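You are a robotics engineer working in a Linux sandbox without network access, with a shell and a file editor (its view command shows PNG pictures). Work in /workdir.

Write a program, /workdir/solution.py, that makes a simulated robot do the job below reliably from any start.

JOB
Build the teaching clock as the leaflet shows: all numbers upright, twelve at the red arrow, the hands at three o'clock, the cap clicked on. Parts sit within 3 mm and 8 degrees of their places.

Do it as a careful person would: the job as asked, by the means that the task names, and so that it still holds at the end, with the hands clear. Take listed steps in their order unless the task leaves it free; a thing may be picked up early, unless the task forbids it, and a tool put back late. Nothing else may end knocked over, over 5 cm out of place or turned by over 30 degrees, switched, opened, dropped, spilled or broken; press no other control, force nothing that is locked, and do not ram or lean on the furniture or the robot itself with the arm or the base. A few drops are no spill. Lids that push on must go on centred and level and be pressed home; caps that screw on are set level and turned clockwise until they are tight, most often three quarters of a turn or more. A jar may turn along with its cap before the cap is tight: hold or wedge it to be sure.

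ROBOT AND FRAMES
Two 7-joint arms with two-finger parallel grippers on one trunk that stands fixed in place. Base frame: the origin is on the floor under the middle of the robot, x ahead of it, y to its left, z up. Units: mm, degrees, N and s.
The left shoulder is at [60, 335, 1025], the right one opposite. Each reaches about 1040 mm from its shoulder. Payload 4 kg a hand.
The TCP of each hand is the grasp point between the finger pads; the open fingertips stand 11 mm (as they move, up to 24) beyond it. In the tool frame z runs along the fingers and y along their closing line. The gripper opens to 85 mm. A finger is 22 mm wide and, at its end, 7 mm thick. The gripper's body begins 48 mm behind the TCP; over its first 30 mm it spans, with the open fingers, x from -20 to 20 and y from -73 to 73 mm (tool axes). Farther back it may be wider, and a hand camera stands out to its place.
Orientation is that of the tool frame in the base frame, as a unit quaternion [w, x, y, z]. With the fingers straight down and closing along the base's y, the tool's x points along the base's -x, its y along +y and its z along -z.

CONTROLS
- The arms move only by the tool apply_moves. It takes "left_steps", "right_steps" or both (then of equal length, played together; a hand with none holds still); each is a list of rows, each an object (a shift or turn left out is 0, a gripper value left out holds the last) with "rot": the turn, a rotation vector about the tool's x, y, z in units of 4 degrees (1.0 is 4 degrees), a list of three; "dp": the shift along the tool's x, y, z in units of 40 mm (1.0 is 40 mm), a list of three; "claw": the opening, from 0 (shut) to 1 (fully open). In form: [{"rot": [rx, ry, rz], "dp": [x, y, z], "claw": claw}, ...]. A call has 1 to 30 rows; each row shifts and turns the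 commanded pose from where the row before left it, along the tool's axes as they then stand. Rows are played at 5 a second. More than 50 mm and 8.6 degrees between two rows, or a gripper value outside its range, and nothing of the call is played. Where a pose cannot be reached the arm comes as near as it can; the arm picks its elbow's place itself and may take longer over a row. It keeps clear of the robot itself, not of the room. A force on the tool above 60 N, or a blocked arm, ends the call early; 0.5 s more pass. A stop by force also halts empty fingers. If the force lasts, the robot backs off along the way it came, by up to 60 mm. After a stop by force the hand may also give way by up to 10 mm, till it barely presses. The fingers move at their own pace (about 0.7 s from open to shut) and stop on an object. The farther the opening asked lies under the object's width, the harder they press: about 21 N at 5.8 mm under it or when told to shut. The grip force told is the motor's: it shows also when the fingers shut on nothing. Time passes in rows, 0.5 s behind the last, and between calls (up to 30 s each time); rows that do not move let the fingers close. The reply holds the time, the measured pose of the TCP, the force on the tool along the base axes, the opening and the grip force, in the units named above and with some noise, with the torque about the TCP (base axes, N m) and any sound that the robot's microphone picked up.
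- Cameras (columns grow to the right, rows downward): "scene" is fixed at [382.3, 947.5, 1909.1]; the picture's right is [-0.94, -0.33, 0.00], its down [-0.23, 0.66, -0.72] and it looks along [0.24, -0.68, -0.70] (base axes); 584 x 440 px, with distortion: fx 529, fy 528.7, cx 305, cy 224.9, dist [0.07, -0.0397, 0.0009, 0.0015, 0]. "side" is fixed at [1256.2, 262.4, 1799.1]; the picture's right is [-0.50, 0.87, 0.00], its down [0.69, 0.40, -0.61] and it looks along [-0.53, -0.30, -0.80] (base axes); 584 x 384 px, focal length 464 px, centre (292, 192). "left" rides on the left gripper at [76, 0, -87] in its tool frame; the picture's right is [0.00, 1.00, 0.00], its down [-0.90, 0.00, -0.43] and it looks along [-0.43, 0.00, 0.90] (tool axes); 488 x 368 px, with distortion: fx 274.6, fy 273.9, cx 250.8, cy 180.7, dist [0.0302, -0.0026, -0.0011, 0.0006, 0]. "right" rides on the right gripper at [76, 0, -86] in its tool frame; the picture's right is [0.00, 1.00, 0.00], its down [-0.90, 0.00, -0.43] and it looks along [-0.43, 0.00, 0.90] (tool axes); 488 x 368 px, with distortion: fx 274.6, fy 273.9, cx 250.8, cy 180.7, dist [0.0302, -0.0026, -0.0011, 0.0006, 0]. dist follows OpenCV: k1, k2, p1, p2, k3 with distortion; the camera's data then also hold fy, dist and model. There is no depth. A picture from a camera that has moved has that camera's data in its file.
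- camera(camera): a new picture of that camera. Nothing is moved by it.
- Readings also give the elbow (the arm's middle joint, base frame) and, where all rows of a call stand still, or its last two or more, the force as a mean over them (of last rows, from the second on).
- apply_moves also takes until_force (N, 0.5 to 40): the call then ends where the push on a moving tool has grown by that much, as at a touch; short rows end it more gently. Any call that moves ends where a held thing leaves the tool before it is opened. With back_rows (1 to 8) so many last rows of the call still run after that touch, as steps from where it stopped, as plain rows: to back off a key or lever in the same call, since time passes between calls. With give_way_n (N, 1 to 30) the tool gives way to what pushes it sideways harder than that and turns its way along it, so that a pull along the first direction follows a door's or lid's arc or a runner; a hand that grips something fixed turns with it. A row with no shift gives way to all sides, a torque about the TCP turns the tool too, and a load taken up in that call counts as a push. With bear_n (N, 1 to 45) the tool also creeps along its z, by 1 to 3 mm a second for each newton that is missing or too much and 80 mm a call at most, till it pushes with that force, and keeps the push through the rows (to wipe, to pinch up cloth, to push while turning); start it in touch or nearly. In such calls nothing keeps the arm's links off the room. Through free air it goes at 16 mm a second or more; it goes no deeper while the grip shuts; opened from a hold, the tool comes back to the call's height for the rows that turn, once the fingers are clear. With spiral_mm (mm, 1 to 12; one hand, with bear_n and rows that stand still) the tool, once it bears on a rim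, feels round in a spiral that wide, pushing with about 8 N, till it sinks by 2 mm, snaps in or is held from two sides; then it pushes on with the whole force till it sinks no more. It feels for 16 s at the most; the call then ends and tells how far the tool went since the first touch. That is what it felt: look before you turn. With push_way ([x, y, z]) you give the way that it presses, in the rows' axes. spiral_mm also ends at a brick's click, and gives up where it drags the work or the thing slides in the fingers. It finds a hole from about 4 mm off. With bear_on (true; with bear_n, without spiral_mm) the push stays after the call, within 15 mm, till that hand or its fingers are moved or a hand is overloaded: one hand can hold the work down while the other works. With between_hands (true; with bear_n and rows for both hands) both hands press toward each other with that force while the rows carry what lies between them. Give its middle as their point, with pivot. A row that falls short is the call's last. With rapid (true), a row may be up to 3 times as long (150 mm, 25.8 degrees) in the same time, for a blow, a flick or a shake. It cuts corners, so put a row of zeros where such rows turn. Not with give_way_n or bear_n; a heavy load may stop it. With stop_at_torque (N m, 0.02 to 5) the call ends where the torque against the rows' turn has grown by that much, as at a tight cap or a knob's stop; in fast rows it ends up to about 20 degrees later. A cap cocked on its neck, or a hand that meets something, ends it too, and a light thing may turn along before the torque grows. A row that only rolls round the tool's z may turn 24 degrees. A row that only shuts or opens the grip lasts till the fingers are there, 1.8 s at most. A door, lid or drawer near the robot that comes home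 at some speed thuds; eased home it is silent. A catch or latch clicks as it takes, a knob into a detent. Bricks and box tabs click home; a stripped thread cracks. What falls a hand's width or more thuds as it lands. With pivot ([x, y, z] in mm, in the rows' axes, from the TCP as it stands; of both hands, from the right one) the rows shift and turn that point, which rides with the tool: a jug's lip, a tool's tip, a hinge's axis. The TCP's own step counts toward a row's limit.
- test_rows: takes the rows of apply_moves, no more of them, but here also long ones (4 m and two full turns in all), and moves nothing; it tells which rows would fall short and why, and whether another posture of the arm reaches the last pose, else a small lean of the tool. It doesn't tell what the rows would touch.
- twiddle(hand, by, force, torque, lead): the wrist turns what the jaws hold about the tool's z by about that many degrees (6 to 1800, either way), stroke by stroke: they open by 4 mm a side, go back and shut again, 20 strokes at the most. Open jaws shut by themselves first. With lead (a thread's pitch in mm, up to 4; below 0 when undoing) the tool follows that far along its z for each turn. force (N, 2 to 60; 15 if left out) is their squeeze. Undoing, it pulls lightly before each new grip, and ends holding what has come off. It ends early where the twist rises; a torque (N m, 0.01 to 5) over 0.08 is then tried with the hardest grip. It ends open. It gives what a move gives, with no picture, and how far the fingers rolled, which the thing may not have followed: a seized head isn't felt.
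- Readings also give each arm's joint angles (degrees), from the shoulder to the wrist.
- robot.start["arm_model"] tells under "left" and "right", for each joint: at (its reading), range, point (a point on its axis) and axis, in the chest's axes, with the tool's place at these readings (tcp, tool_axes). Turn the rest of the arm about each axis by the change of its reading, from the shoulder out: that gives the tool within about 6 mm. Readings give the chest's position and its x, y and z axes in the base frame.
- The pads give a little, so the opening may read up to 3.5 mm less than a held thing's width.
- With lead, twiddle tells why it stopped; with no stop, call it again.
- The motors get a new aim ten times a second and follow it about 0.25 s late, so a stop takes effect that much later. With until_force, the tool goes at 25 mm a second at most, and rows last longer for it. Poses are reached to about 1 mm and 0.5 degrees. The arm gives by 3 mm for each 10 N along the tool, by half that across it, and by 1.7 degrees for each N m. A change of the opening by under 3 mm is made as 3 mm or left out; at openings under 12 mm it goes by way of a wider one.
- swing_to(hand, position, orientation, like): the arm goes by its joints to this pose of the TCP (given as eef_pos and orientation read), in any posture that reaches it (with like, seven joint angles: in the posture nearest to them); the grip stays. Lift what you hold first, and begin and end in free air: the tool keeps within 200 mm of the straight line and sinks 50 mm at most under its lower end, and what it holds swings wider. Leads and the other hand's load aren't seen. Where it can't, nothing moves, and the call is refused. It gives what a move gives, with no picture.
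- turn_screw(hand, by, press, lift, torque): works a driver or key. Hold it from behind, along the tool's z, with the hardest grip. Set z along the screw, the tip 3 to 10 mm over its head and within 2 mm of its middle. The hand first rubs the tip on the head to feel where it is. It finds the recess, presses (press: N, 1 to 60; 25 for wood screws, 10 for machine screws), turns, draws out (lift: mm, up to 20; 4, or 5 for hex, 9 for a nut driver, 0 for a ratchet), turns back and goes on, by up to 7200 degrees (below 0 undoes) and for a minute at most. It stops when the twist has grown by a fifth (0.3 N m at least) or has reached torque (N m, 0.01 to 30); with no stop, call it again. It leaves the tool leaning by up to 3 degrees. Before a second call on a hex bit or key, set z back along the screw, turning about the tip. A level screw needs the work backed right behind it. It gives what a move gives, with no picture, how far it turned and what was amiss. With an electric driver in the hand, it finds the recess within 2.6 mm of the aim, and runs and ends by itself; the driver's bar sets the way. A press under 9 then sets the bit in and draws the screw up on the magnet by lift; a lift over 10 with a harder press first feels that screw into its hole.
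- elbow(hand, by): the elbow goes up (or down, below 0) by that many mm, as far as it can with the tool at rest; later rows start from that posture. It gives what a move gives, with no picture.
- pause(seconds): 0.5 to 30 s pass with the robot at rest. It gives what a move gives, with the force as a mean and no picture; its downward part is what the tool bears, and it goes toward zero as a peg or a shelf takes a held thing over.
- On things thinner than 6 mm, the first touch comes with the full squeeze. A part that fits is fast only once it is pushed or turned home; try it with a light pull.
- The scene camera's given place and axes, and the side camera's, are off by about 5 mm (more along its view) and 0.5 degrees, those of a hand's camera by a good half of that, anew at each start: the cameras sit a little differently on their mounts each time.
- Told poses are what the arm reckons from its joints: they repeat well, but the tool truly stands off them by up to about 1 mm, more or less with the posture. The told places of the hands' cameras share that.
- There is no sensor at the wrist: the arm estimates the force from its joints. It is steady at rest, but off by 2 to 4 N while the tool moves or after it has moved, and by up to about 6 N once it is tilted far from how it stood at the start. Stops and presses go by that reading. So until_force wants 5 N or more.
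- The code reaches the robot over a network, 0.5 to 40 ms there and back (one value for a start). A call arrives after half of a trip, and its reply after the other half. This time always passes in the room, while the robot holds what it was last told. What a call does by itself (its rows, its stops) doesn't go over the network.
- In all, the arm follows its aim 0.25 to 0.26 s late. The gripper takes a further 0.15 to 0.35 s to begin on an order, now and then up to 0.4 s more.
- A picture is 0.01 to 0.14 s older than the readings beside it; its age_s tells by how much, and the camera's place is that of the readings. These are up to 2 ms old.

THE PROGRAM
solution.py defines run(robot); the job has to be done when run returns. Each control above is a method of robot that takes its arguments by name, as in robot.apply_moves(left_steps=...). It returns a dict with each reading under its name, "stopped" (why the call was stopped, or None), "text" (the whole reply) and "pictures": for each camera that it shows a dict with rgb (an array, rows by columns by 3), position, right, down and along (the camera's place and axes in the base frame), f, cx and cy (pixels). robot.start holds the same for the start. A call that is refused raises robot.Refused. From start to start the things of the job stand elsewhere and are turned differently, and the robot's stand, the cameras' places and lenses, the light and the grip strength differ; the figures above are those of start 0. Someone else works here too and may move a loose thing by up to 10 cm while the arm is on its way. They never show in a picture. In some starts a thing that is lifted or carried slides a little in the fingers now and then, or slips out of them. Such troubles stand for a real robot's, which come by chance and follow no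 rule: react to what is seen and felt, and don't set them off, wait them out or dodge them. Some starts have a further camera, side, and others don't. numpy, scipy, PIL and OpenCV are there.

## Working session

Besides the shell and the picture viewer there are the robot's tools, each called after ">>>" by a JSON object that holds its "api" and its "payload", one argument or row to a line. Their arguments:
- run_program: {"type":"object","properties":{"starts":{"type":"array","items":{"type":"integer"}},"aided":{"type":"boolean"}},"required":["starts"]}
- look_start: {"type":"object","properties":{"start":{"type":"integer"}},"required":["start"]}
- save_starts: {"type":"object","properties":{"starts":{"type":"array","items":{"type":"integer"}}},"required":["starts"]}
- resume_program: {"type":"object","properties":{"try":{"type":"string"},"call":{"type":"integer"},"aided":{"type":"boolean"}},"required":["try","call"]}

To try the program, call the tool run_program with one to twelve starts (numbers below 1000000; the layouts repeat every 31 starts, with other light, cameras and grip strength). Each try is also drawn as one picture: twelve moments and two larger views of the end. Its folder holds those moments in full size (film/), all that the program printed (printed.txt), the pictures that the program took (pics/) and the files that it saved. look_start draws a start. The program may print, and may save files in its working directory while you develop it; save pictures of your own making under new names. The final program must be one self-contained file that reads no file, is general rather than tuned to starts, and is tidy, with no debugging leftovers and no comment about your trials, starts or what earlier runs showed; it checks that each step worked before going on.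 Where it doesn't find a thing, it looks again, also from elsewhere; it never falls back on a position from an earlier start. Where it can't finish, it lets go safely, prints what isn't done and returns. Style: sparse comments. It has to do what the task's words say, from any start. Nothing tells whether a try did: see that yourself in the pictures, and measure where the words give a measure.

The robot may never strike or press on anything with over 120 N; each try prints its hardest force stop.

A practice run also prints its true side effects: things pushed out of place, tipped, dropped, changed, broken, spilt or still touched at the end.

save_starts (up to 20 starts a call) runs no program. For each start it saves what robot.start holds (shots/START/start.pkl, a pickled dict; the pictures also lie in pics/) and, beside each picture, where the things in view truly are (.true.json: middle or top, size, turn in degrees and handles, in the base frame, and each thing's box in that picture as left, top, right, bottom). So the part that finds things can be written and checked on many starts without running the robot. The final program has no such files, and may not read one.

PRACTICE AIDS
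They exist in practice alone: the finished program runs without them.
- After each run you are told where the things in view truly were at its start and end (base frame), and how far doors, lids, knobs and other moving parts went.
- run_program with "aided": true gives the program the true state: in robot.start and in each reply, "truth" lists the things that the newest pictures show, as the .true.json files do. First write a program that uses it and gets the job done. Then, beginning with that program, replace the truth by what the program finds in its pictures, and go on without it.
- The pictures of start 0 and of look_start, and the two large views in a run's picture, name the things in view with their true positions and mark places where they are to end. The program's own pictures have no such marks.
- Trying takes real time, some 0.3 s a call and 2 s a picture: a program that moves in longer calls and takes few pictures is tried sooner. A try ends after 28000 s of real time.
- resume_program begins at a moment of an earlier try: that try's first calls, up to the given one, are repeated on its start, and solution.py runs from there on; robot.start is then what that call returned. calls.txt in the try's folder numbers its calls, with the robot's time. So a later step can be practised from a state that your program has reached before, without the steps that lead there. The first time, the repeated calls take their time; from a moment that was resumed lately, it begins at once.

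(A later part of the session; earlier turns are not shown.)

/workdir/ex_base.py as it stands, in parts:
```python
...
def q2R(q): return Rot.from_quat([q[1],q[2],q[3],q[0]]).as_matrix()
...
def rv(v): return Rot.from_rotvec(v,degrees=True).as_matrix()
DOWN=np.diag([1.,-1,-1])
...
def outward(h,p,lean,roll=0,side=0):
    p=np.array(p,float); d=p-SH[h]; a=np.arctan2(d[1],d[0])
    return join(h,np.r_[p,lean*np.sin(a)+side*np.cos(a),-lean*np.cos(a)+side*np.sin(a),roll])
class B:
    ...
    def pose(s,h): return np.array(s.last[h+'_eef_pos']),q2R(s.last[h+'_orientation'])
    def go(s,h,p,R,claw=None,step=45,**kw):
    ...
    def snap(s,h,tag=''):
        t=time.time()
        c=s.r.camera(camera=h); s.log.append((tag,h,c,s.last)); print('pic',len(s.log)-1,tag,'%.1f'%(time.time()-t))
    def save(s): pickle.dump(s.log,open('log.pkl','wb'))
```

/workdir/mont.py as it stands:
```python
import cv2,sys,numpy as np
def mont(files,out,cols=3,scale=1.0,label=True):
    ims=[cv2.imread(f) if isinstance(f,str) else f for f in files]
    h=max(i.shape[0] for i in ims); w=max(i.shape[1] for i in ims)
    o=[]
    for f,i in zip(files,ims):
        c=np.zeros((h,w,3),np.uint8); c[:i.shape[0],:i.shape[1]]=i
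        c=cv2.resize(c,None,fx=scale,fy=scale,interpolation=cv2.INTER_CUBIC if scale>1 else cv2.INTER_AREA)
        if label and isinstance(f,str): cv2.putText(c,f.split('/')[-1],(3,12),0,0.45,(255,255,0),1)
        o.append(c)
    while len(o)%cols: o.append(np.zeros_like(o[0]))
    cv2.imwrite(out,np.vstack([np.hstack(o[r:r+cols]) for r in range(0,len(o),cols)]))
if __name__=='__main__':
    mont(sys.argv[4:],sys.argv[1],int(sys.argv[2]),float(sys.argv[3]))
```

```bash
cd /workdir; ls runs/006*/; tail -n +19 runs/006*/printed.txt; python3 -c "
import pickle
L=pickle.load(open('runs/006_start0/log.pkl','rb'))
c=L[0][2]; print({k:v for k,v in c.items() if k not in('pictures','truth')}); print({k:v for k,v in c['pictures']['left'].items() if k!='rgb'}); print(L[0][3].keys())"
```

```text
calls.txt
film
film.png
log.pkl
pics
printed.txt
solution.py
right joints allow a turn about the tool's z of: [170.0, -170.0]
chest position: [-0.0, -0.1, 1024.8]
chest axes: [[1.0, 0.0, 0.0], [0.0, 1.0, 0.0], [0.0, 0.0, 1.0]]
left rows 22 sim 5.0 real 4.4 err [ 0.02 -0.46 -0.68] [-0.02 -0.06  0.04] roll 0 [24.5, 27.7, -0.3, 70.5, -0.1, 61.7, 0.5] []
pic 0 face 1.0
left rows 2 sim 1.0 real 0.8 err [ 0.26 -0.33  1.46] [0.06 0.13 0.07] roll 0 [24.1, 27.6, -0.7, 88.6, 0.2, 38.8, 0.4] []
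pic 1 face 0.5
left rows 13 sim 3.1 real 2.1 err [-0.12  0.21 -0.67] [ 0.12 -0.04  0.09] roll 91 [38.8, 32.9, 22.2, 78.1, -16.4, 51.7, -78.7] []
pic 2 face 0.6
left rows 25 sim 5.7 real 3.9 err [-0.16  0.02 -1.17] [-0.01  0.02 -0.55] roll -91 [11.0, 34.1, -21.5, 76.9, 15.5, 51.5, 81.2] []
pic 3 face 0.8
left rows 33 sim 7.9 real 6.4 err [ 0.32 -0.15 -0.12] [-0.2  -0.15  0.48] roll 150 [38.6, 45.0, 32.8, 54.0, -24.9, 76.4, -137.4] []
pic 4 face 0.6
left rows 21 sim 4.7 real 3.4 err [0.24 0.48 1.13] [-0.12 -0.1  -0.28] roll 0 [24.0, 25.2, -3.4, 100.1, 1.9, 36.6, -0.6] []
pic 5 face 0.7
left rows 2 sim 1.0 real 0.7 err [-0.16 -0.08  0.23] [ 0.3   0.17 -0.16] roll 0 [19.1, 25.8, -1.3, 99.2, 0.9, 37.3, 0.1] []
pic 6 face 0.5
left rows 3 sim 1.3 real 1.0 err [ 0.72  0.52 -0.51] [-0.1   0.21  0.21] roll 0 [17.4, 36.2, -0.9, 84.8, 0.1, 34.1, 0.5] []
pic 7 face 0.6
left rows 3 sim 1.3 real 0.9 err [-0.84  0.73 -0.11] [ 0.   -0.25  0.11] roll 0 [10.7, 36.2, 0.9, 86.4, -1.1, 37.2, 1.4] []
pic 8 number twelve block 0.5
left rows 4 sim 1.7 real 1.1 err [-0.11 -0.67  0.25] [ 0.27  0.09 -0.  ] roll 0 [9.2, 34.0, -1.4, 116.5, -1.4, -15.3, 2.4] []
pic 9 number twelve block 0.7
left rows 15 sim 3.5 real 2.6 err [-0.17  0.96 -0.05] [-0.11 -0.21  0.08] roll 105 [55.1, 56.2, 62.9, 76.7, -34.3, 51.1, -77.8] []
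pic 10 number twelve block 0.5
left rows 15 sim 3.6 real 2.5 err [ 0.44 -0.8   0.29] [-0.14 -0.06 -0.43] roll 0 [15.3, 17.2, 24.4, 122.3, -22.0, 23.2, 22.9] []
pic 11 number five block 0.7
left rows 4 sim 2.8 real 1.9 err [2.19 0.94 2.85] [-0.31  3.52  0.31] roll 0 [-50.9, 39.3, -66.0, 144.9, -49.5, -46.2, 56.4] []
pic 12 number five block 0.5
left rows 15 sim 3.6 real 2.4 err [-0.26  0.37 -0.41] [0.01 0.1  0.16] roll 108 [-19.4, 38.9, -57.4, 111.6, -108.9, -65.5, 17.3] []
pic 13 number five block 0.7
left rows 15 sim 3.5 real 2.2 err [ 0.62 -0.22  1.39] [-0.01 -0.28 -0.26] roll 0 [-29.0, 60.7, -75.0, 77.6, -108.5, -67.9, 137.9] []
pic 14 number four block 0.5
left rows 4 sim 1.5 real 1.3 err [-0.44  0.23  0.05] [-0.1   0.19  0.06] roll 0 [-37.2, 58.3, -68.6, 109.7, -63.4, -47.0, 91.4] []
pic 15 number four block 0.8
left rows 15 sim 3.6 real 2.8 err [-0.04 -1.34  0.07] [ 0.3  -0.01  0.15] roll 105 [-6.6, 61.8, -63.6, 65.5, -98.0, -82.3, 40.0] []
pic 16 number four block 0.5
left rows 15 sim 3.6 real 2.6 err [-0.29  0.33 -0.91] [-0.06 -0.17 -0.41] roll 0 [-42.4, 60.6, -85.0, 95.4, -102.6, -70.4, 125.9] []
pic 17 number two block 0.7
left rows 4 sim 1.4 real 1.1 err [-0.12  0.5   0.05] [-0.08 -0.03  0.34] roll 0 [-48.0, 59.8, -77.5, 124.7, -58.4, -57.8, 83.7] []
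pic 18 number two block 0.5
left rows 15 sim 3.6 real 2.5 err [ 0.06  0.02 -0.06] [0.07 0.26 0.17] roll 106 [-18.3, 59.5, -72.7, 84.7, -95.6, -86.1, 28.7] []
pic 19 number two block 0.7
left rows 15 sim 3.5 real 2.2 err [ 1.24 -0.84  0.59] [-0.33 -0.21 -0.25] roll 0 [-37.1, 69.4, -85.6, 71.6, -98.1, -76.9, 138.7] []
pic 20 hour hand 0.5
left rows 4 sim 1.4 real 0.9 err [-1.26  0.48 -0.65] [ 0.25 -0.1   0.18] roll 0 [-47.4, 68.5, -77.7, 105.4, -61.6, -56.8, 100.0] []
pic 21 hour hand 0.5
left rows 15 sim 3.6 real 2.5 err [0.99 0.57 0.3 ] [-0.19 -0.04  0.14] roll 105 [-16.5, 69.5, -75.5, 58.9, -86.8, -89.1, 43.3] []
pic 22 hour hand 0.7
left rows 17 sim 4.0 real 2.5 err [-1.4  0.4  0.7] [ 0.16  0.2  -0.26] roll 0 [-15.2, 52.2, -94.1, 74.8, -126.3, -102.8, 138.1] []
left rows 1 sim 1.1 real 0.7 err [ 0.1  0.3 -1. ] [ 0.14  0.09 -0.  ] roll -0 [-15.2, 52.3, -94.1, 74.9, -126.2, -102.7, 138.0] []
pic 23 claw0.75 0.6
64.4
left rows 1 sim 1.2 real 0.9 err [0. 0. 0.] [0. 0. 0.] roll -0 [-15.2, 52.3, -94.1, 74.9, -126.2, -102.7, 138.0] []
pic 24 claw0.5 0.5
42.5
left rows 1 sim 1.2 real 0.7 err [0. 0. 0.] [0. 0. 0.] roll -0 [-15.2, 52.3, -94.1, 74.9, -126.2, -102.7, 138.0] []
pic 25 claw0.3 0.5
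25.4
left rows 1 sim 1.1 real 0.8 err [0. 0. 0.] [0. 0. 0.] roll -0 [-15.2, 52.3, -94.1, 74.9, -126.2, -102.7, 138.0] []
pic 26 claw0.1 0.5
8.6
left rows 1 sim 1.1 real 0.8 err [0. 0. 0.] [0. 0. 0.] roll -0 [-15.2, 52.3, -94.1, 74.9, -126.2, -102.7, 138.0] []
pic 27 claw0 0.5
0.0
left rows 9 sim 2.4 real 1.7 err [-0.2  0.2 -0.3] [-0.7  -0.24  0.01] roll 0 [-84.3, 44.2, -119.5, 94.5, -132.8, -100.2, 126.6] []
right rows 11 sim 3.5 real 2.3 err [-0.29  0.21  1.11] [-0.13 -0.21  0.04] roll 0 [-12.8, 46.2, -31.4, 76.9, 36.4, 40.1, -24.7] []
pic 28 axle cap 0.9
right rows 4 sim 2.1 real 3.4 err [ 5.62 -3.08 27.08] [-1.77 -2.35 -0.2 ] roll 0 [28.1, 45.4, 36.1, 112.0, 26.6, -34.4, -40.4] []
pic 29 axle cap 0.6
right rows 15 sim 3.7 real 12.2 err [ -6.2    3.14 -20.27] [1.6  2.76 0.09] roll 105 [0.4, 54.1, 25.1, 63.2, 124.0, -61.2, -46.8] []
pic 30 axle cap 0.8
right rows 15 sim 4.3 real 8.6 err [-0.37 -0.06 -9.59] [ 0.36 -0.47  0.25] roll 0 [42.4, 46.6, 50.3, 88.2, 121.9, -43.5, -136.4] []
pic 31 minute hand 0.5
right rows 4 sim 2.8 real 3.0 err [2.95 1.99 9.28] [-0.83 -0.25  0.21] roll 0 [46.9, 49.4, 48.3, 118.4, 32.8, -42.8, -52.2] []
pic 32 minute hand 0.8
right rows 15 sim 3.5 real 8.1 err [-3.17 -0.48 -9.74] [ 1.07  0.75 -0.41] roll 105 [21.4, 53.0, 45.7, 75.3, 106.4, -66.9, -34.7] []
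pic 33 minute hand 0.6
{'stopped': None, 'text': 'taken', 'taken': ''}
{'position': array([ 653.9,   54. , 1169.6]), 'right': array([-0.4252, -0.9051, -0.    ]), 'down': array([-0.9011,  0.4233,  0.0937]), 'along': array([-0.0847,  0.0399, -0.9956]), 'f': 274.6, 'cx': 250.8, 'cy': 180.7, 'fy': 273.9, 'dist': array([ 0.0302, -0.0026, -0.0011,  0.0006,  0.    ]), 'model': 'radial', 'age_s': 0.046}
dict_keys(['stopped', 'text', 'clock', 'left_eef_pos', 'left_orientation', 'left_force', 'left_torque', 'left_gripper_width', 'left_finger_force', 'left_joint angles', 'left_elbow', 'right_eef_pos', 'right_orientation', 'right_force', 'right_torque', 'right_gripper_width', 'right_finger_force', 'right_joint angles', 'right_elbow', "left joints allow a turn about the tool's z of", 'chest position', 'chest axes', 'truth', 'pictures'])
```

```bash
cd /workdir; cat > lg.py <<'E'
import pickle,cv2,numpy as np
from mont import mont
def load(run): return pickle.load(open(f'runs/{run}/log.pkl','rb'))
def img(e): return e[2]['pictures'][e[1]]['rgb'][:,:,::-1].copy()
E
python3 -c "
from lg import *
L=load('006_start0')
mont([img(L[i]) for i in (0,1,5,7)],'tmp/a.png',2,2)
mont([img(L[i])[70:290,140:360] for i in range(8,23)]+[img(L[i])[70:290,140:360] for i in (28,29,31)],'tmp/b.png',6,1.5)
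"
```

```text
(no output)
```

View /workdir/tmp/a.png

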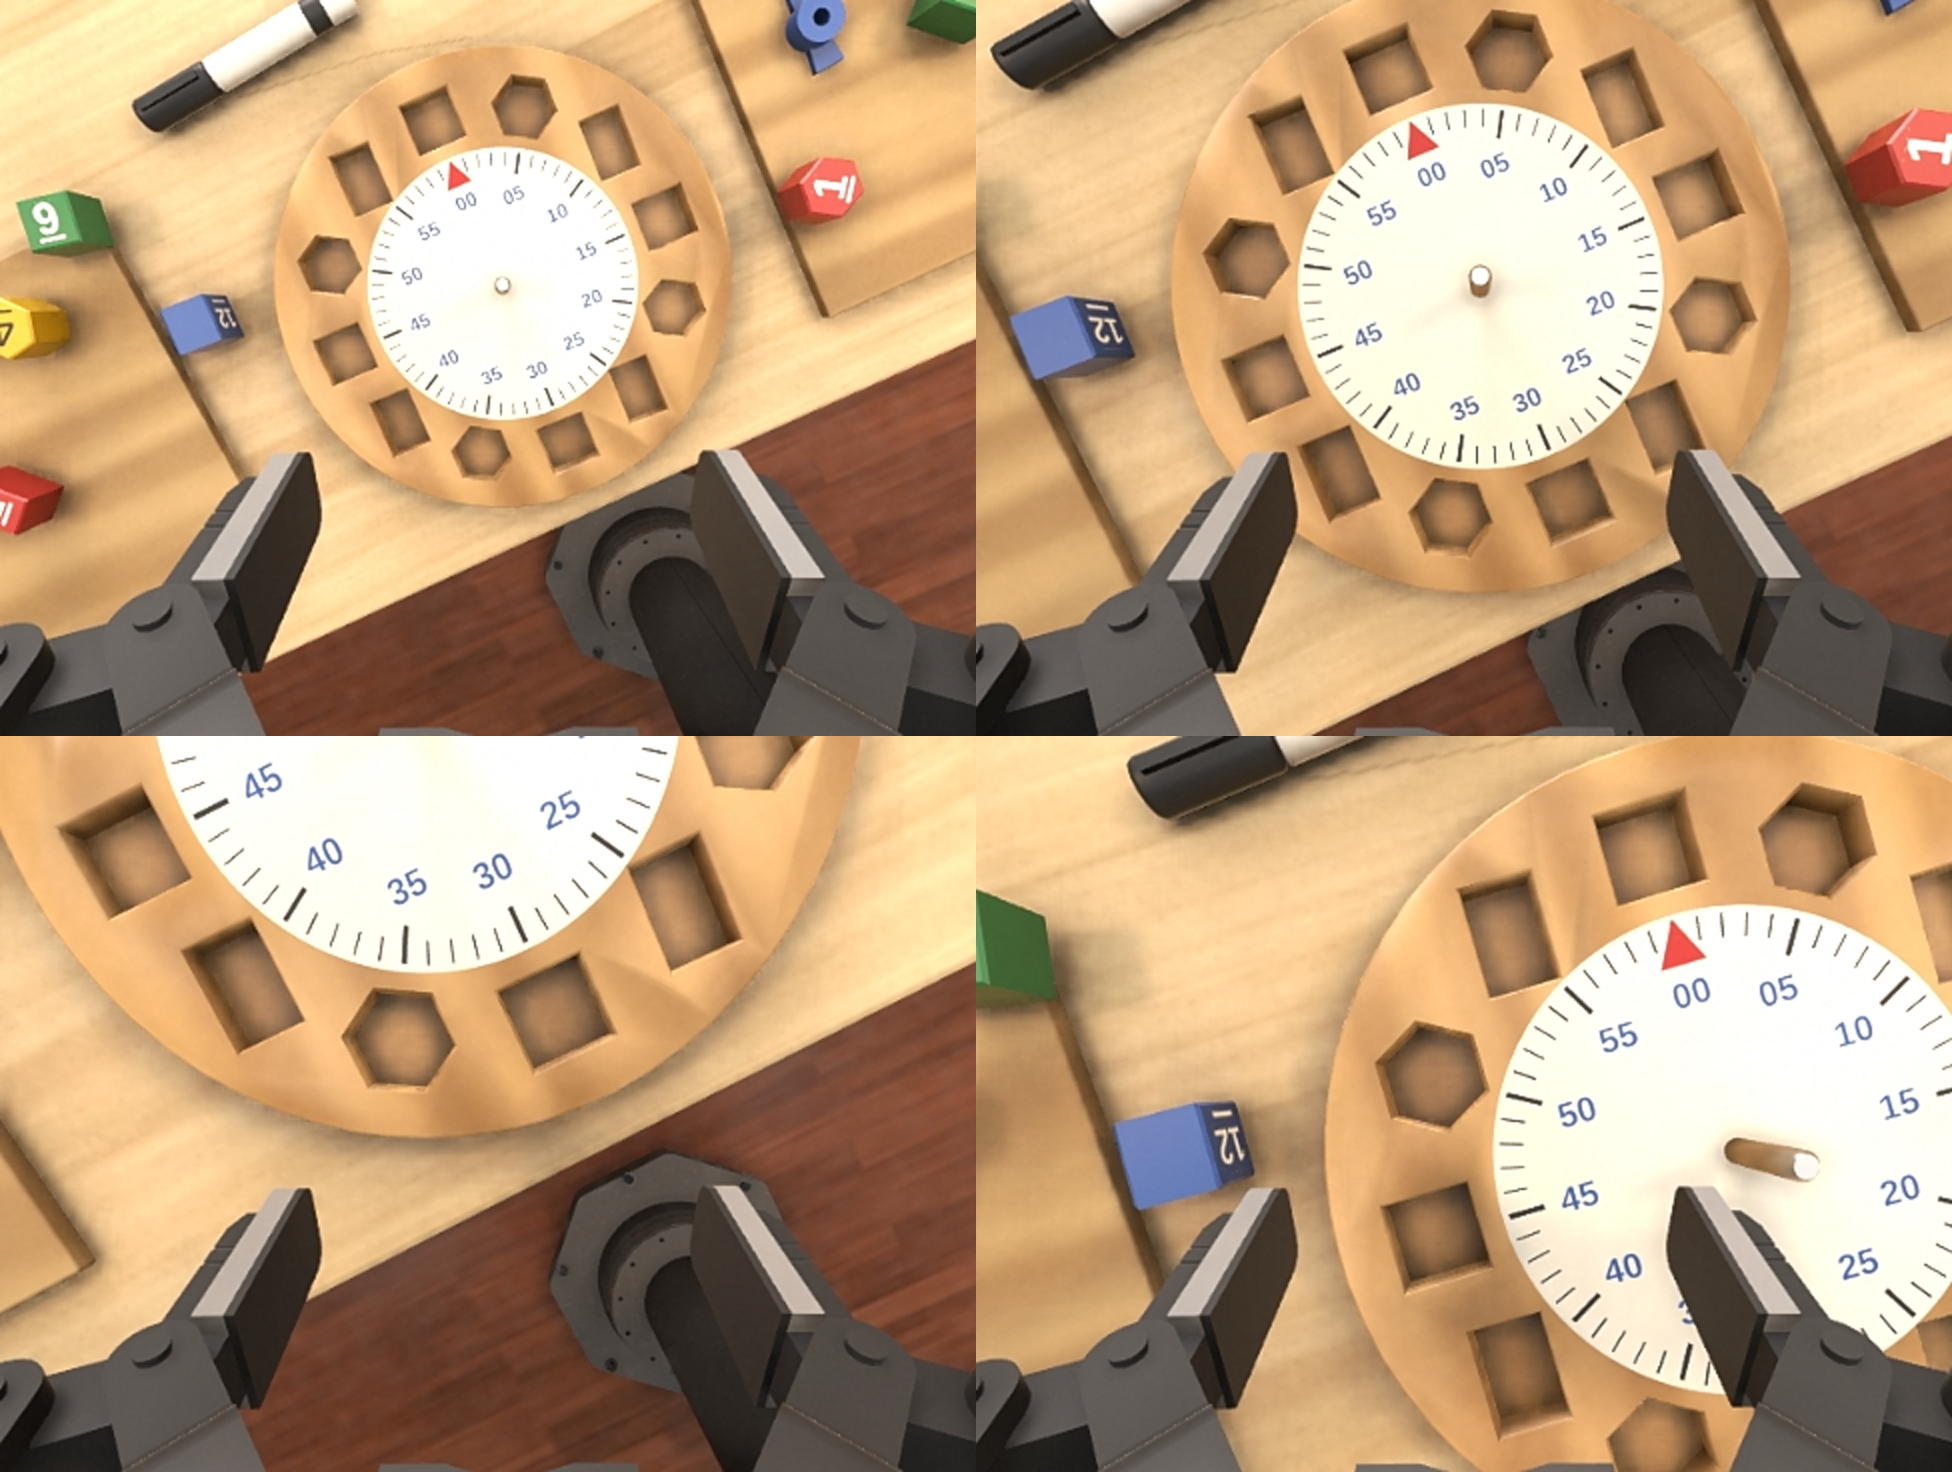

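View /workdir/tmp/b.png

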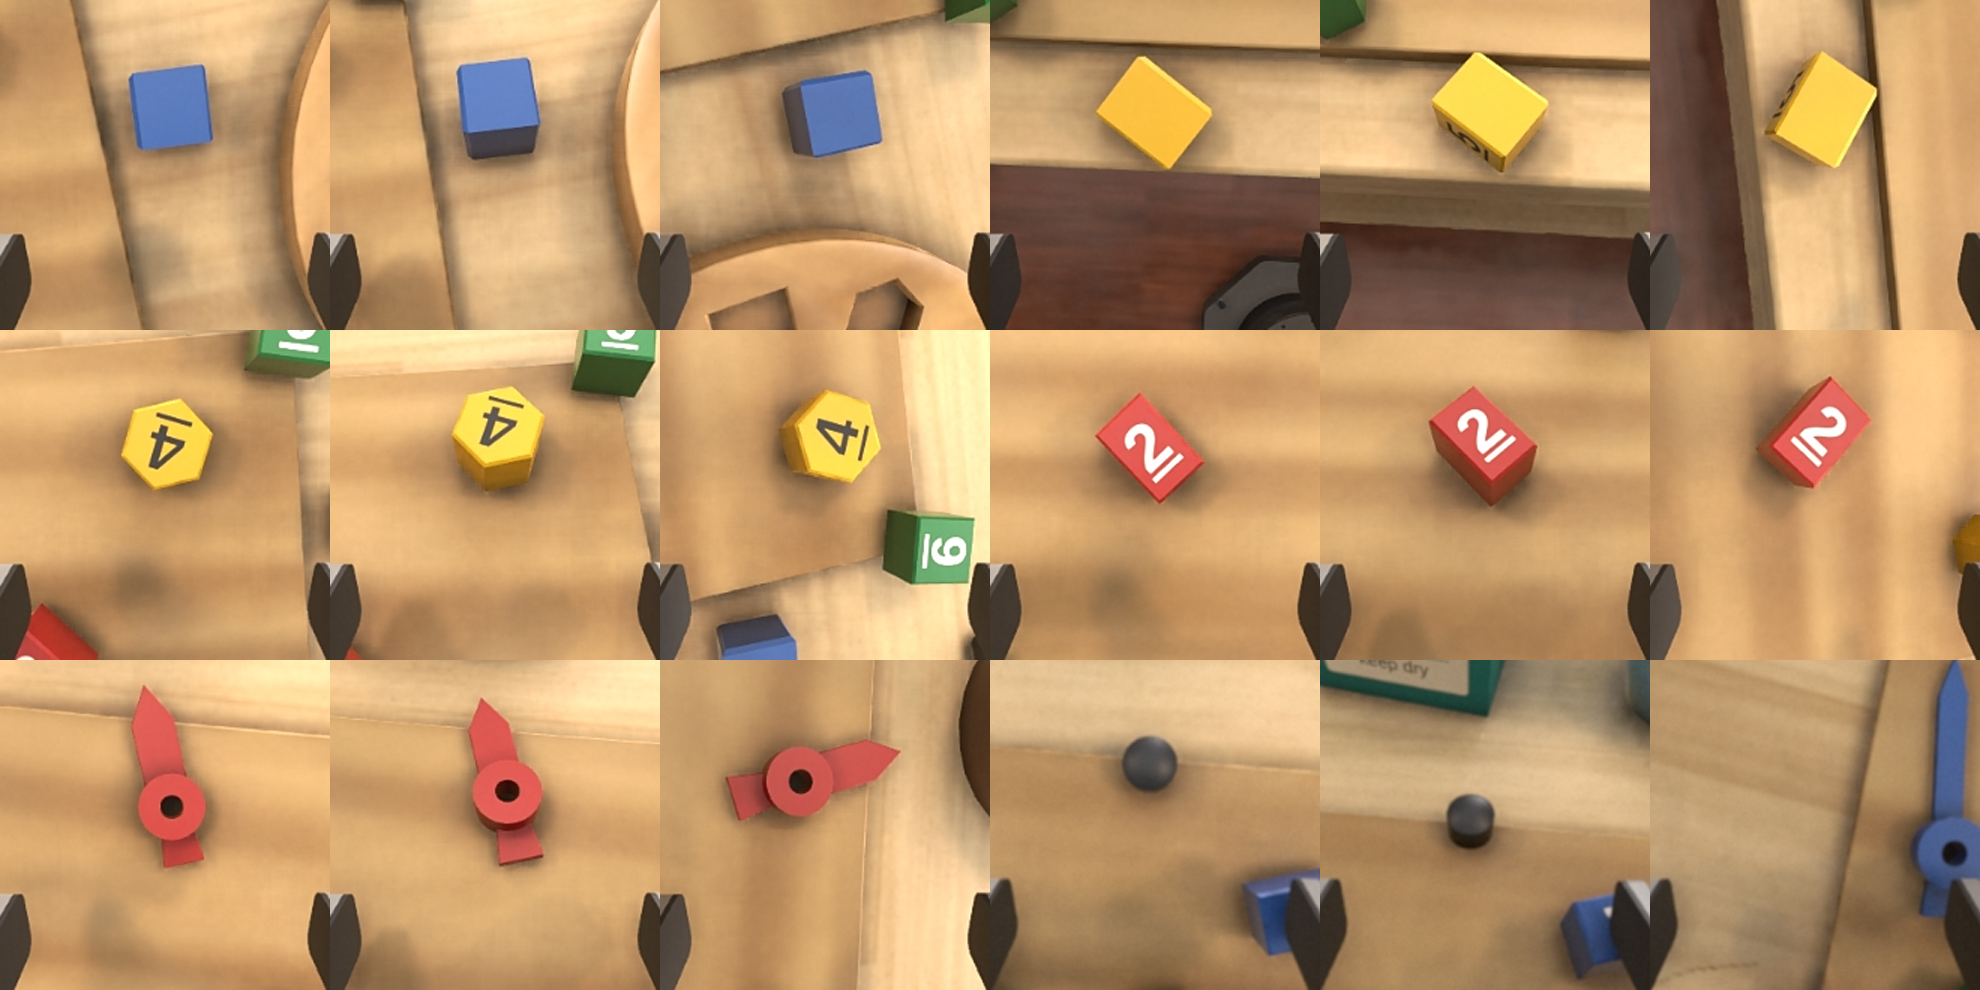

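```bash
cd /workdir
cat > geo1.py <<'E'
from lg import *
from ex_base import *
L=load('006_start0')
for e in L[::2]:
    h=e[1]; P=e[2]['pictures'][h]; p=np.array(e[3][h+'_eef_pos']); R=q2R(e[3][h+'_orientation'])
    C=np.c_[P['right'],P['down'],P['along']]
    print(h,R.T@(P['position']-p),Rot.from_matrix(R.T@C).as_rotvec(degrees=True),P['age_s'])
print(L[3][3]['left_orientation'])
def proj(P,X):
    c=(X-P['position'])@np.c_[P['right'],P['down'],P['along']]
    x,y=c[...,0]/c[...,2],c[...,1]/c[...,2]; k1,k2,p1,p2,k3=P['dist']; r=x*x+y*y; s=1+r*(k1+r*(k2+r*k3))
    return np.stack([P['f']*(x*s+2*p1*x*y+p2*(r+2*x*x))+P['cx'],P['fy']*(y*s+p1*(r+2*y*y)+2*p2*x*y)+P['cy']],-1)
g=(np.arange(1400)-700)/5
X,Y=np.meshgrid(g,-g); R=rv([0,0,-93])
W=np.stack([X,Y,0*X],-1)@R.T+[666,49,868]
P=L[1][2]['pictures']['left']; uv=proj(P,W).astype(np.float32)
cv2.imwrite('tmp/a.png',cv2.remap(P['rgb'][:,:,::-1],uv,None,cv2.INTER_CUBIC))
E
python3 geo1.py
```

```text
left [ 76.31   0.26 -87.43] [-19.94 -19.95  88.33] 0.046
left [ 75.74   0.34 -87.06] [-20.02 -19.93  88.48] 0.031
left [ 76.34  -0.29 -87.32] [-19.97 -19.98  88.46] 0.051
left [ 76.42   0.28 -87.06] [-19.91 -19.95  88.36] 0.031
left [ 76.52   0.18 -87.32] [-19.9  -19.92  88.41] 0.041
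left [ 75.92   0.01 -86.86] [-20.11 -19.98  88.44] 0.029
left [ 76.23   0.37 -87.17] [-19.96 -19.84  88.45] 0.026
left [ 76.25   0.13 -87.17] [-19.93 -19.92  88.46] 0.032
left [ 76.24  -0.13 -87.12] [-20.01 -19.91  88.4 ] 0.026
left [ 76.48   0.11 -87.15] [-19.99 -19.97  88.35] 0.05
left [ 76.12   0.3  -86.99] [-20.06 -19.94  88.41] 0.033
left [ 76.14  -0.12 -87.32] [-20.06 -19.99  88.43] 0.02
left [ 76.27   0.29 -87.11] [-19.93 -19.93  88.46] 0.045
left [ 76.27   0.29 -87.11] [-19.93 -19.93  88.46] 0.04
right [ 76.46  -0.1  -86.81] [-19.92 -19.97  88.47] 0.046
right [ 76.77   0.15 -86.48] [-19.98 -19.95  88.23] 0.049
right [ 76.44  -0.42 -86.51] [-19.95 -19.88  88.49] 0.028
[0.092, -0.523, 0.834, -0.147]
```

View /workdir/tmp/a.png

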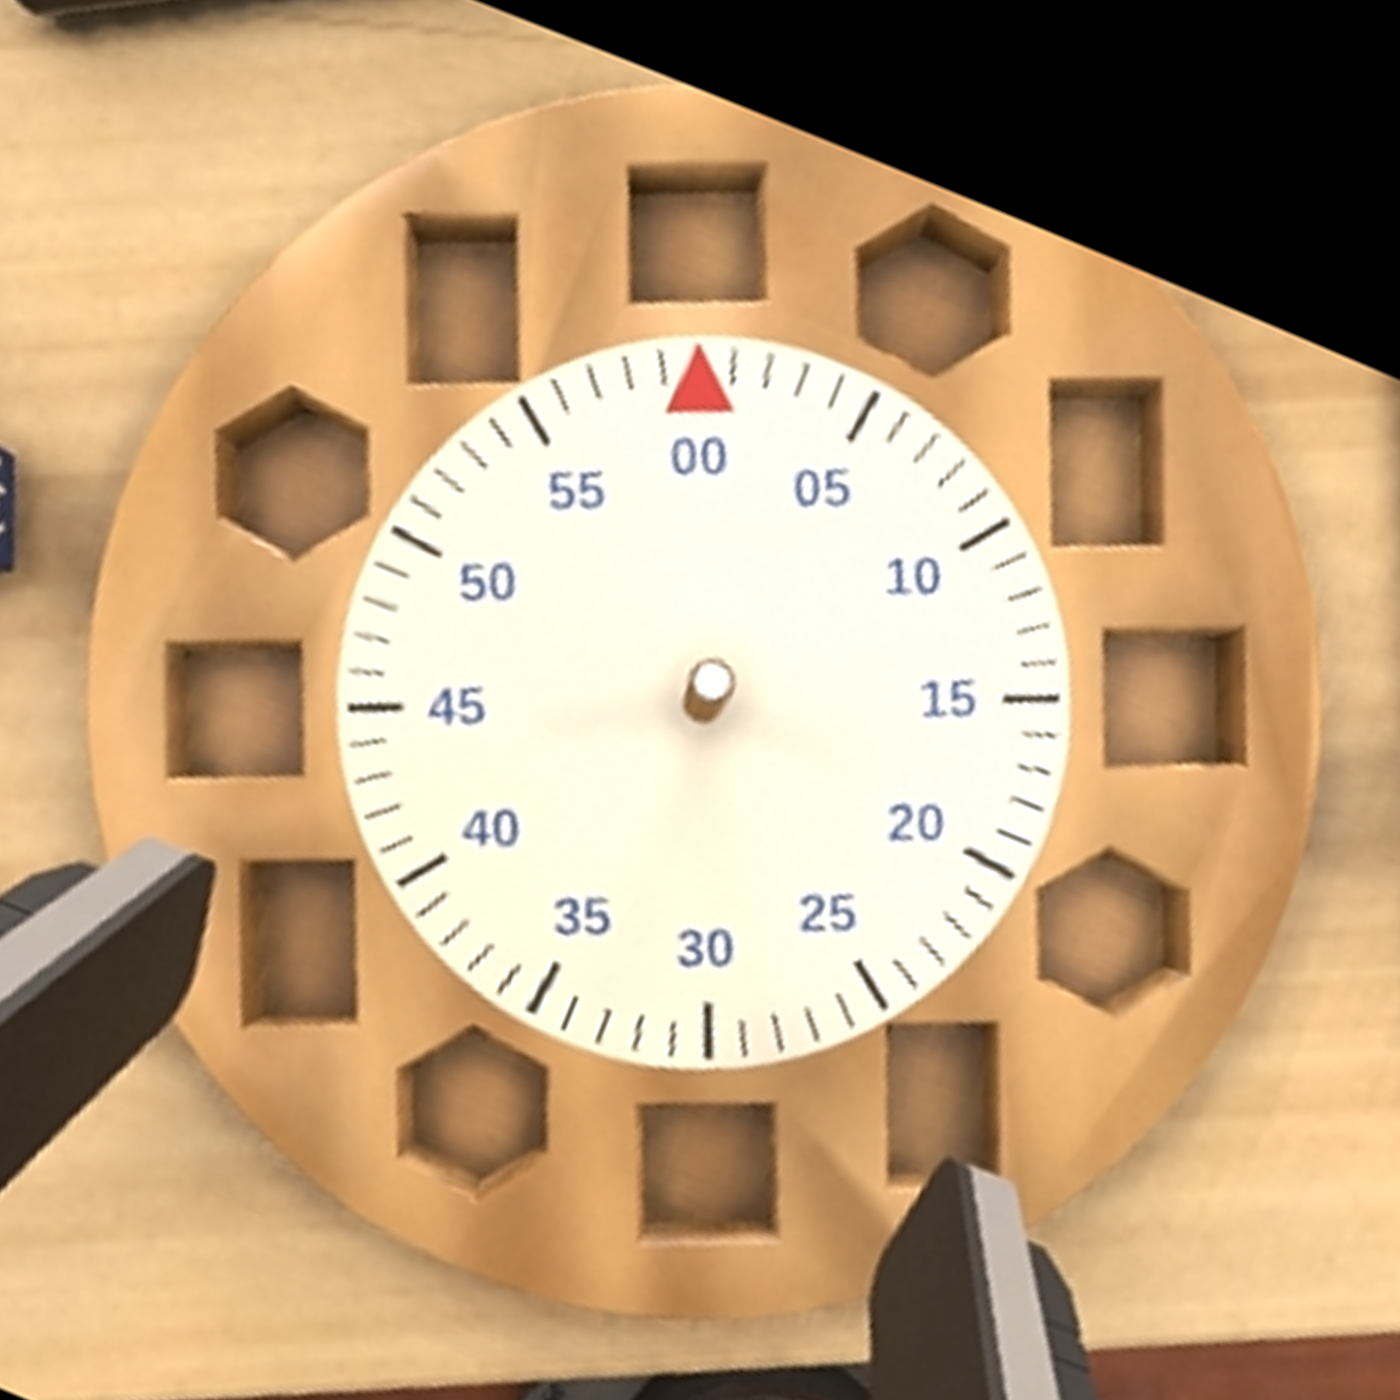

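```bash
cd /workdir; python3 -c "
from lg import *
ims=[]
for s in range(31):
    i=cv2.imread(f'shots/{s}/pics/000_'+('left' if s%2 else 'right')+'.png')[160:345,60:428]
    cv2.putText(i,str(s),(3,12),0,0.45,(255,255,0),1); ims.append(i)
mont(ims,'tmp/a.png',5,1.05)
"
```

```text
(no output)
```

View /workdir/tmp/a.png

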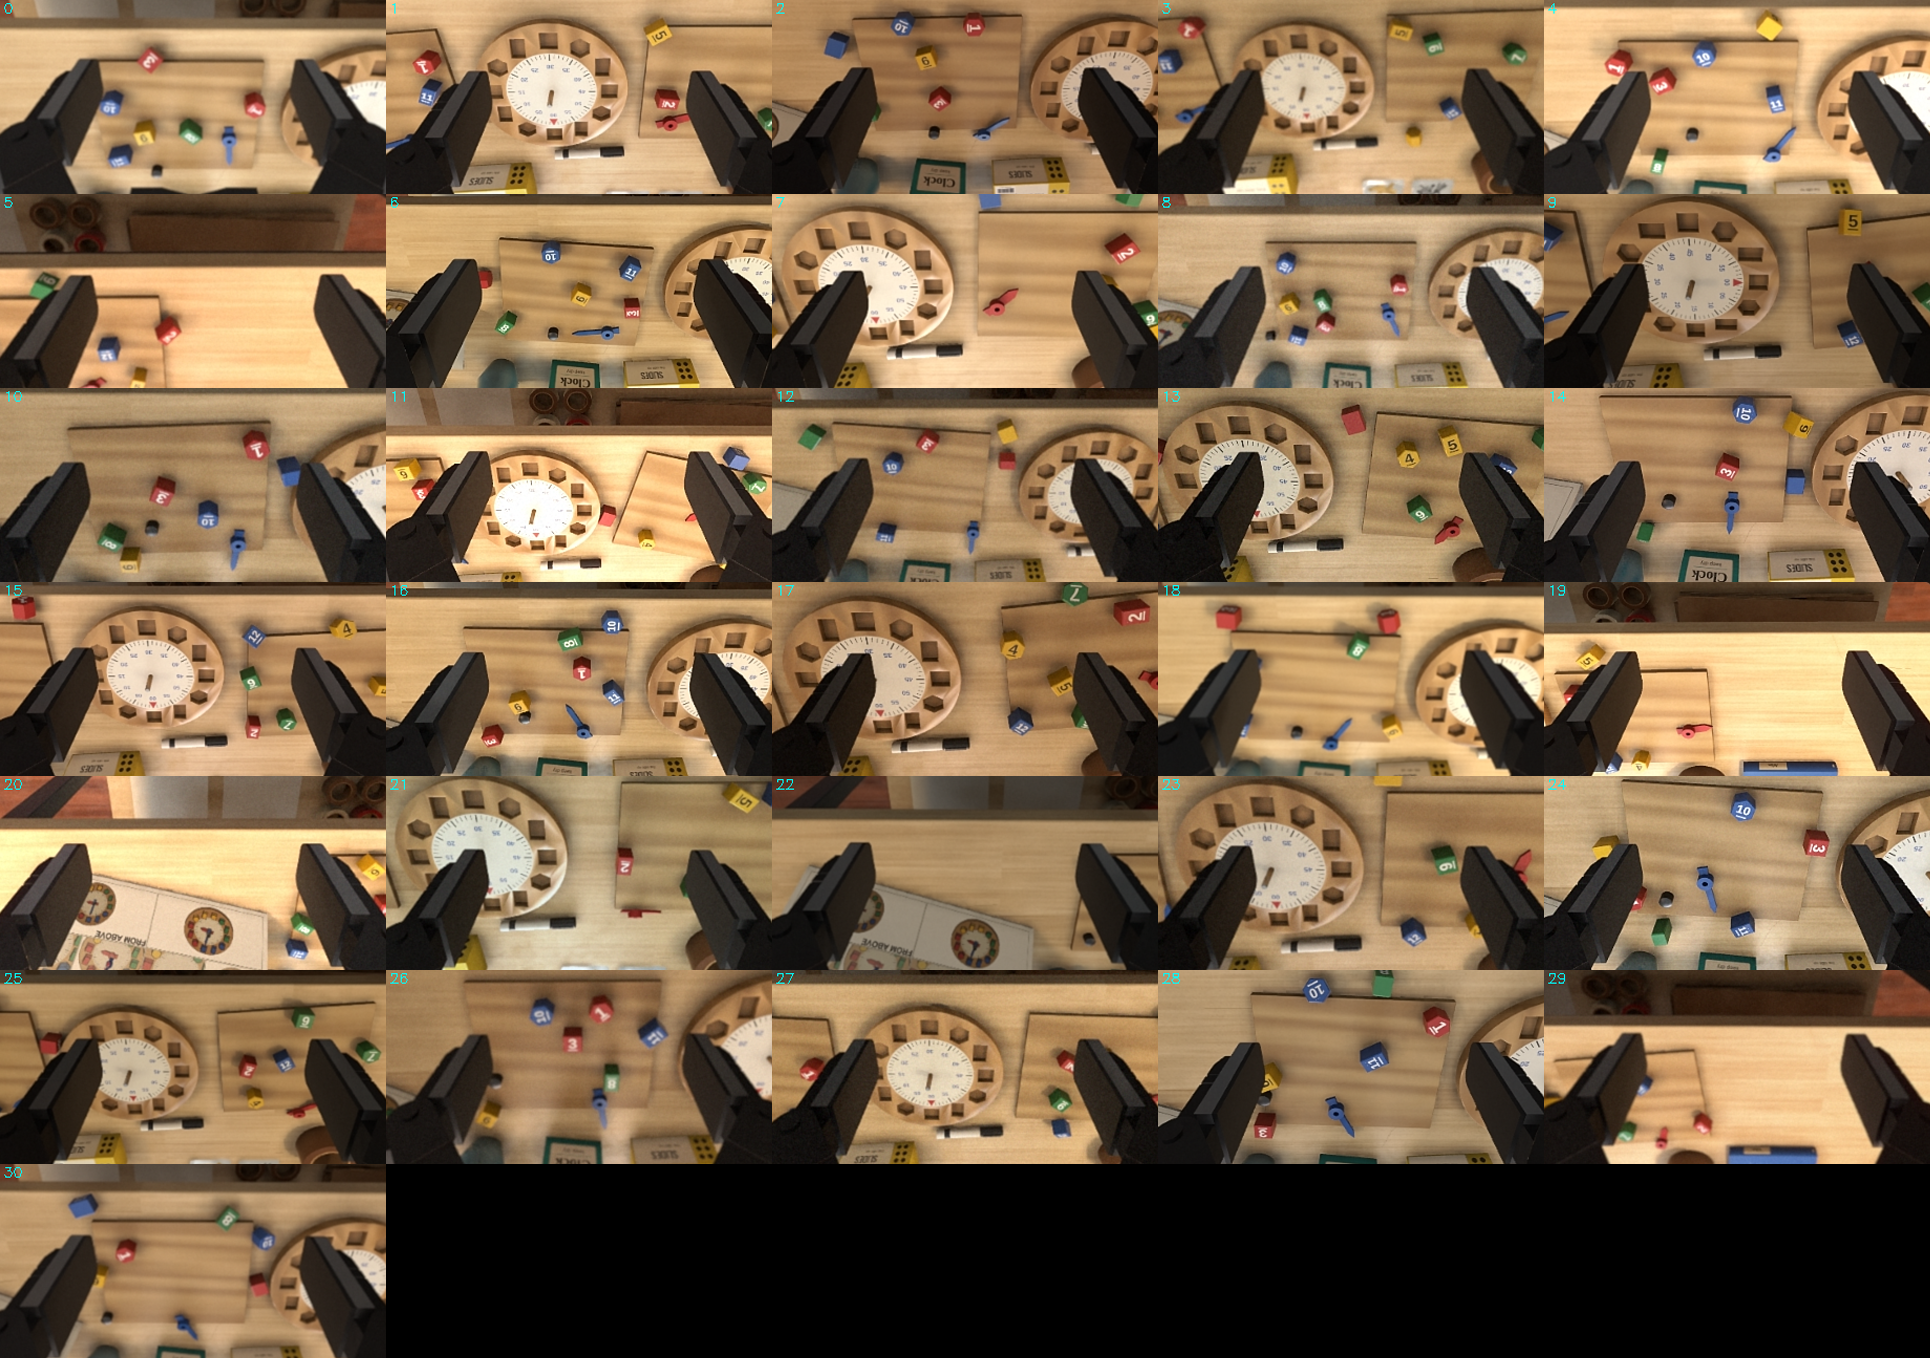

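```bash
mkdir -p /workdir/src; cd /workdir; cat > geo2.py <<'E'
from lg import *
from ex_base import *
from scipy.optimize import least_squares
def mk(R=np.eye(3),p=(0,0,0)):
    T=np.eye(4); T[:3,:3]=R; T[:3,3]=p; return T
def tw(v): return mk(rv(v[3:]),v[:3])
class View:
    def __init__(s,P):
        h,w=P['rgb'].shape[:2]; s.f=P['f']; s.c=np.array([P['cx'],P['cy']])
        K=np.array([[P['f'],0,P['cx']],[0,P['fy'],P['cy']],[0,0,1]]); K2=K.copy(); K2[1,1]=s.f
        m=cv2.initUndistortRectifyMap(K,np.array(P['dist']),None,K2,(w,h),cv2.CV_32FC1)
        s.rgb=cv2.remap(P['rgb'].astype(np.float32),*m,cv2.INTER_CUBIC,borderMode=cv2.BORDER_REPLICATE)
        s.told=mk(Rot.from_matrix(np.c_[P['right'],P['down'],P['along']]).as_matrix(),P['position']); s.T=s.told
    def proj(s,X):
        c=(X-s.T[:3,3])@s.T[:3,:3]; return c[...,:2]/c[...,2:]*s.f+s.c
    def at(s,X):
        uv=s.proj(X).astype(np.float32); sh=uv.shape[:-1]
        return cv2.remap(s.rgb,uv.reshape(sh[0],-1,2),None,cv2.INTER_LINEAR,borderValue=(np.nan,)*3).reshape(*sh,3)
def ap(T,X): return X@T[:3,:3].T+T[:3,3]
def pol(r,a): a=np.radians(a); return np.stack(np.broadcast_arrays(r*np.sin(a),r*np.cos(a),0*a*r),-1)
def read(v,F,RD):
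    out=[]
    a=np.arange(60)*6.+3; r=np.linspace(-4,4,33)
    c=v.at(ap(F,pol(RD+r[None],a[:,None]))); b=c[...,2]
    wh=b[:,:4].mean(1); wo=b[:,-4:].mean(1)
    e=RD-4.125+((b-wo[:,None])/(wh-wo)[:,None]).sum(1)*.25
    ok=(wh>1.3*wo)&(wh>.8*np.nanpercentile(wh,75))&(c[:,-4:,0].mean(1)>.5*c[:,0,0])&(abs(e-RD)<3)
    rim=v.proj(ap(F,pol(e,a)))[ok]
    a=np.arange(1,60)*6.; t=np.linspace(-2.6,2.6,27); r=np.linspace(66.5,70,6)
    g=v.at(ap(F,pol(r[None,None],(a[:,None]+t)[...,None])))[...,:2].mean((2,3))
    base=np.maximum(g[:,:3].mean(1),g[:,-3:].mean(1)); d=base[:,None]-g; d=np.clip(d-.3*d.max(1,keepdims=True),0,None)
    m=(d*t).sum(1)/d.sum(1); ok=(np.minimum(g[:,0],g[:,-1])>.85*base)&(d.max(1)>.04*base)&(base>.8*np.nanpercentile(base,75))
    return rim,v.proj(ap(F,pol(68.25,a+m)))[ok],a[ok]
def hit(v,F,uv):
    T=np.linalg.inv(F)@v.T; d=np.c_[(uv-v.c)/v.f,np.ones(len(uv))]@T[:3,:3].T; s=-T[2,3]/d[:,2]
    return T[:3,3]+d*s[:,None],v.f/s
if __name__=='__main__':
  L=load('006_start0'); V=[View(e[2]['pictures']['left']) for e in L[:8]]
  x=np.r_[np.zeros(6),666,49,868,-93,74.]
  def setx(x):
    for v in V: v.T=v.told@tw(x[:6])
    return mk(rv([0,0,x[9]]),x[6:9])
  for it in range(4):
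    F=setx(x); M=[read(v,F,x[10]) for v in V]
    def res(x,parts=False):
        F=setx(x); o=[]
        for v,(rim,tk,a) in zip(V,M):
            P,k=hit(v,F,rim); o.append((np.hypot(P[:,0],P[:,1])-x[10])*k)
            P,k=hit(v,F,tk); a=np.radians(a); o.append((P[:,0]*np.cos(a)-P[:,1]*np.sin(a))*k)
        return o if parts else np.concatenate(o)
    x=least_squares(res,x,loss='soft_l1',f_scale=.3).x
    print(x,[(len(o),round(float(o.std()),2)) for o in res(x,True)])
  F=setx(x)
  for v,m in zip(V,M):
    def r1(d):
        G=F@tw(d); P,k=hit(v,G,m[0]); o=(np.hypot(P[:,0],P[:,1])-x[10])*k
        P,k=hit(v,G,m[1]); a=np.radians(m[2]); return np.r_[o,(P[:,0]*np.cos(a)-P[:,1]*np.sin(a))*k,d[3:5]*10]
    s=least_squares(r1,np.zeros(6),loss='soft_l1',f_scale=.3); print(s.x,s.fun.std())
  pickle.dump(x,open('tmp/cal6.pkl','wb'))
E
python3 geo2.py 2>&1 | grep -v Warn
```

```text
[ -0.34  -0.81  -2.9   -0.16  -0.04   0.21 665.83  48.8  871.3  -92.46  73.2 ] [(60, 0.26), (59, 0.11), (60, 0.34), (59, 0.12), (43, 0.82), (40, 1.02), (57, 0.5), (55, 0.1), (52, 0.62), (44, 0.22), (28, 0.23), (27, 0.15), (28, 0.27), (27, 0.11), (40, 0.41), (44, 0.19)]
[ -0.31  -0.47  -4.06  -0.17  -0.07   0.23 665.49  48.94 872.56 -92.47  73.09] [(60, 0.15), (59, 0.16), (60, 0.19), (59, 0.15), (60, 0.51), (58, 0.42), (58, 0.27), (59, 0.14), (60, 0.3), (59, 0.19), (28, 0.21), (27, 0.26), (28, 0.2), (27, 0.16), (42, 0.3), (43, 0.28)]
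[ -0.31  -0.47  -4.06  -0.17  -0.07   0.23 665.48  48.94 872.57 -92.47  73.08] [(60, 0.13), (59, 0.16), (60, 0.18), (59, 0.15), (60, 0.5), (58, 0.42), (58, 0.26), (59, 0.14), (60, 0.29), (59, 0.19), (28, 0.21), (27, 0.25), (28, 0.21), (28, 0.16), (42, 0.3), (43, 0.29)]
[ -0.31  -0.47  -4.06  -0.17  -0.07   0.23 665.48  48.94 872.57 -92.47  73.08] [(60, 0.13), (59, 0.16), (60, 0.18), (59, 0.15), (60, 0.5), (58, 0.42), (58, 0.26), (59, 0.14), (60, 0.29), (59, 0.19), (28, 0.21), (27, 0.25), (28, 0.21), (28, 0.16), (42, 0.3), (43, 0.29)]
[-0.1   0.09  0.26 -0.   -0.    0.13] 0.11550090578517302
[-0.05 -0.09 -0.11 -0.   -0.01  0.03] 0.1336147819326745
[ 0.37 -0.02  0.22 -0.01  0.01 -0.  ] 0.21226866276680642
[ 0.09 -0.12  0.01  0.01 -0.   -0.01] 0.1656522375572331
[-0.11 -0.05  0.02 -0.01  0.01 -0.04] 0.21816651035079024
[ 0.01  0.06  0.27  0.    0.   -0.01] 0.1500342182919707
[-0.07  0.08  0.13  0.    0.01  0.01] 0.15048115597233735
[-0.1  -0.   -0.22 -0.   -0.03 -0.02] 0.20636657080941134
```

```bash
cd /workdir; cat ex_base.py > solution.py; cat >> solution.py <<'E'
def run(robot):
    b=B(robot)
    T={t['name']:np.array(t['centre']) for t in robot.start['truth']}
    h='left'
    b.go('right',*outward('right',[380,-400,1120],10))
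    F=T['teaching clock face']*[1,1,0]+[0,0,870]
    def rep(tag,ref=0):
        r=b.last; print(tag,np.array(r[h+'_eef_pos'])-ref,r[h+'_orientation'],r[h+'_force'],r[h+'_torque'],r['stopped'],r['clock'])
    p,R=outward(h,F+[-35,25,70],0,0); b.go(h,p,R,claw=0); rep('arrive',p)
    for i in range(2): b.last=robot.pause(seconds=.5); rep('pause',p)
    def rows(d,n=1,**kw):
        R=b.pose(h)[1]; b.last=robot.apply_moves(left_steps=[{'dp':(R.T@np.array(d)/40/n).tolist()}]*n,**kw)
    for d in ([0,0,0],[.5,0,0],[.5,0,0],[-.5,0,0],[-.5,0,0],[0,1,0],[0,-1,0],[30,0,0],[-30,0,0],[0,0,0],[0,30,0],[0,-30,0],[0,0,0]):
        rows(d); rep(str(d),p)
    b.last=robot.pause(seconds=1); rep('pause',p)
    def touch(xy,z0,f,step):
        p,R=outward(h,[*xy,z0+60],0,0); b.go(h,p,R); p[2]=z0+24+8; b.go(h,p,R); rep('above')
        rows([0,0,-16],int(16/step),until_force=f); rep('touch'); print(b.last['text'][:300])
        for i in range(4):
            rows([0,0,1]); rep('  back')
        rows([0,0,50],2)
    touch((F+[-35,25,0])[:2],872,6,1)
    touch([560,190],850,6,2)
    touch([620,290],859,6,4)
    b.go(h,*outward(h,[480,60,1100],0,20),claw=.45)
    b.go('right',*outward('right',[420,-260,1130],0,0))
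    def look(eye,at,tag):
        CR=np.array([[0,1,0],[-.9025,0,-.4307],[-.4307,0,.9025]]).T
        z=np.array(at,float)-eye; z/=np.linalg.norm(z); x=np.cross(z,[0,0,1]); x/=np.linalg.norm(x); R=np.c_[x,np.cross(z,x),z]@CR.T
        b.go('right',np.array(eye)-R@[76,0,-87],R); b.snap('right',tag)
    p=np.array([500,60,1130.])
    b.go(h,p,DOWN)
    look([470,-200,1230],[520,60,1200],'side')
    b.go(h,p,rv([0,0,-90])@DOWN); b.snap('right','front')
    b.go(h,p,rv([0,0,90])@DOWN); b.snap('right','back')
    b.save()
E
```

```text
(no output)
```

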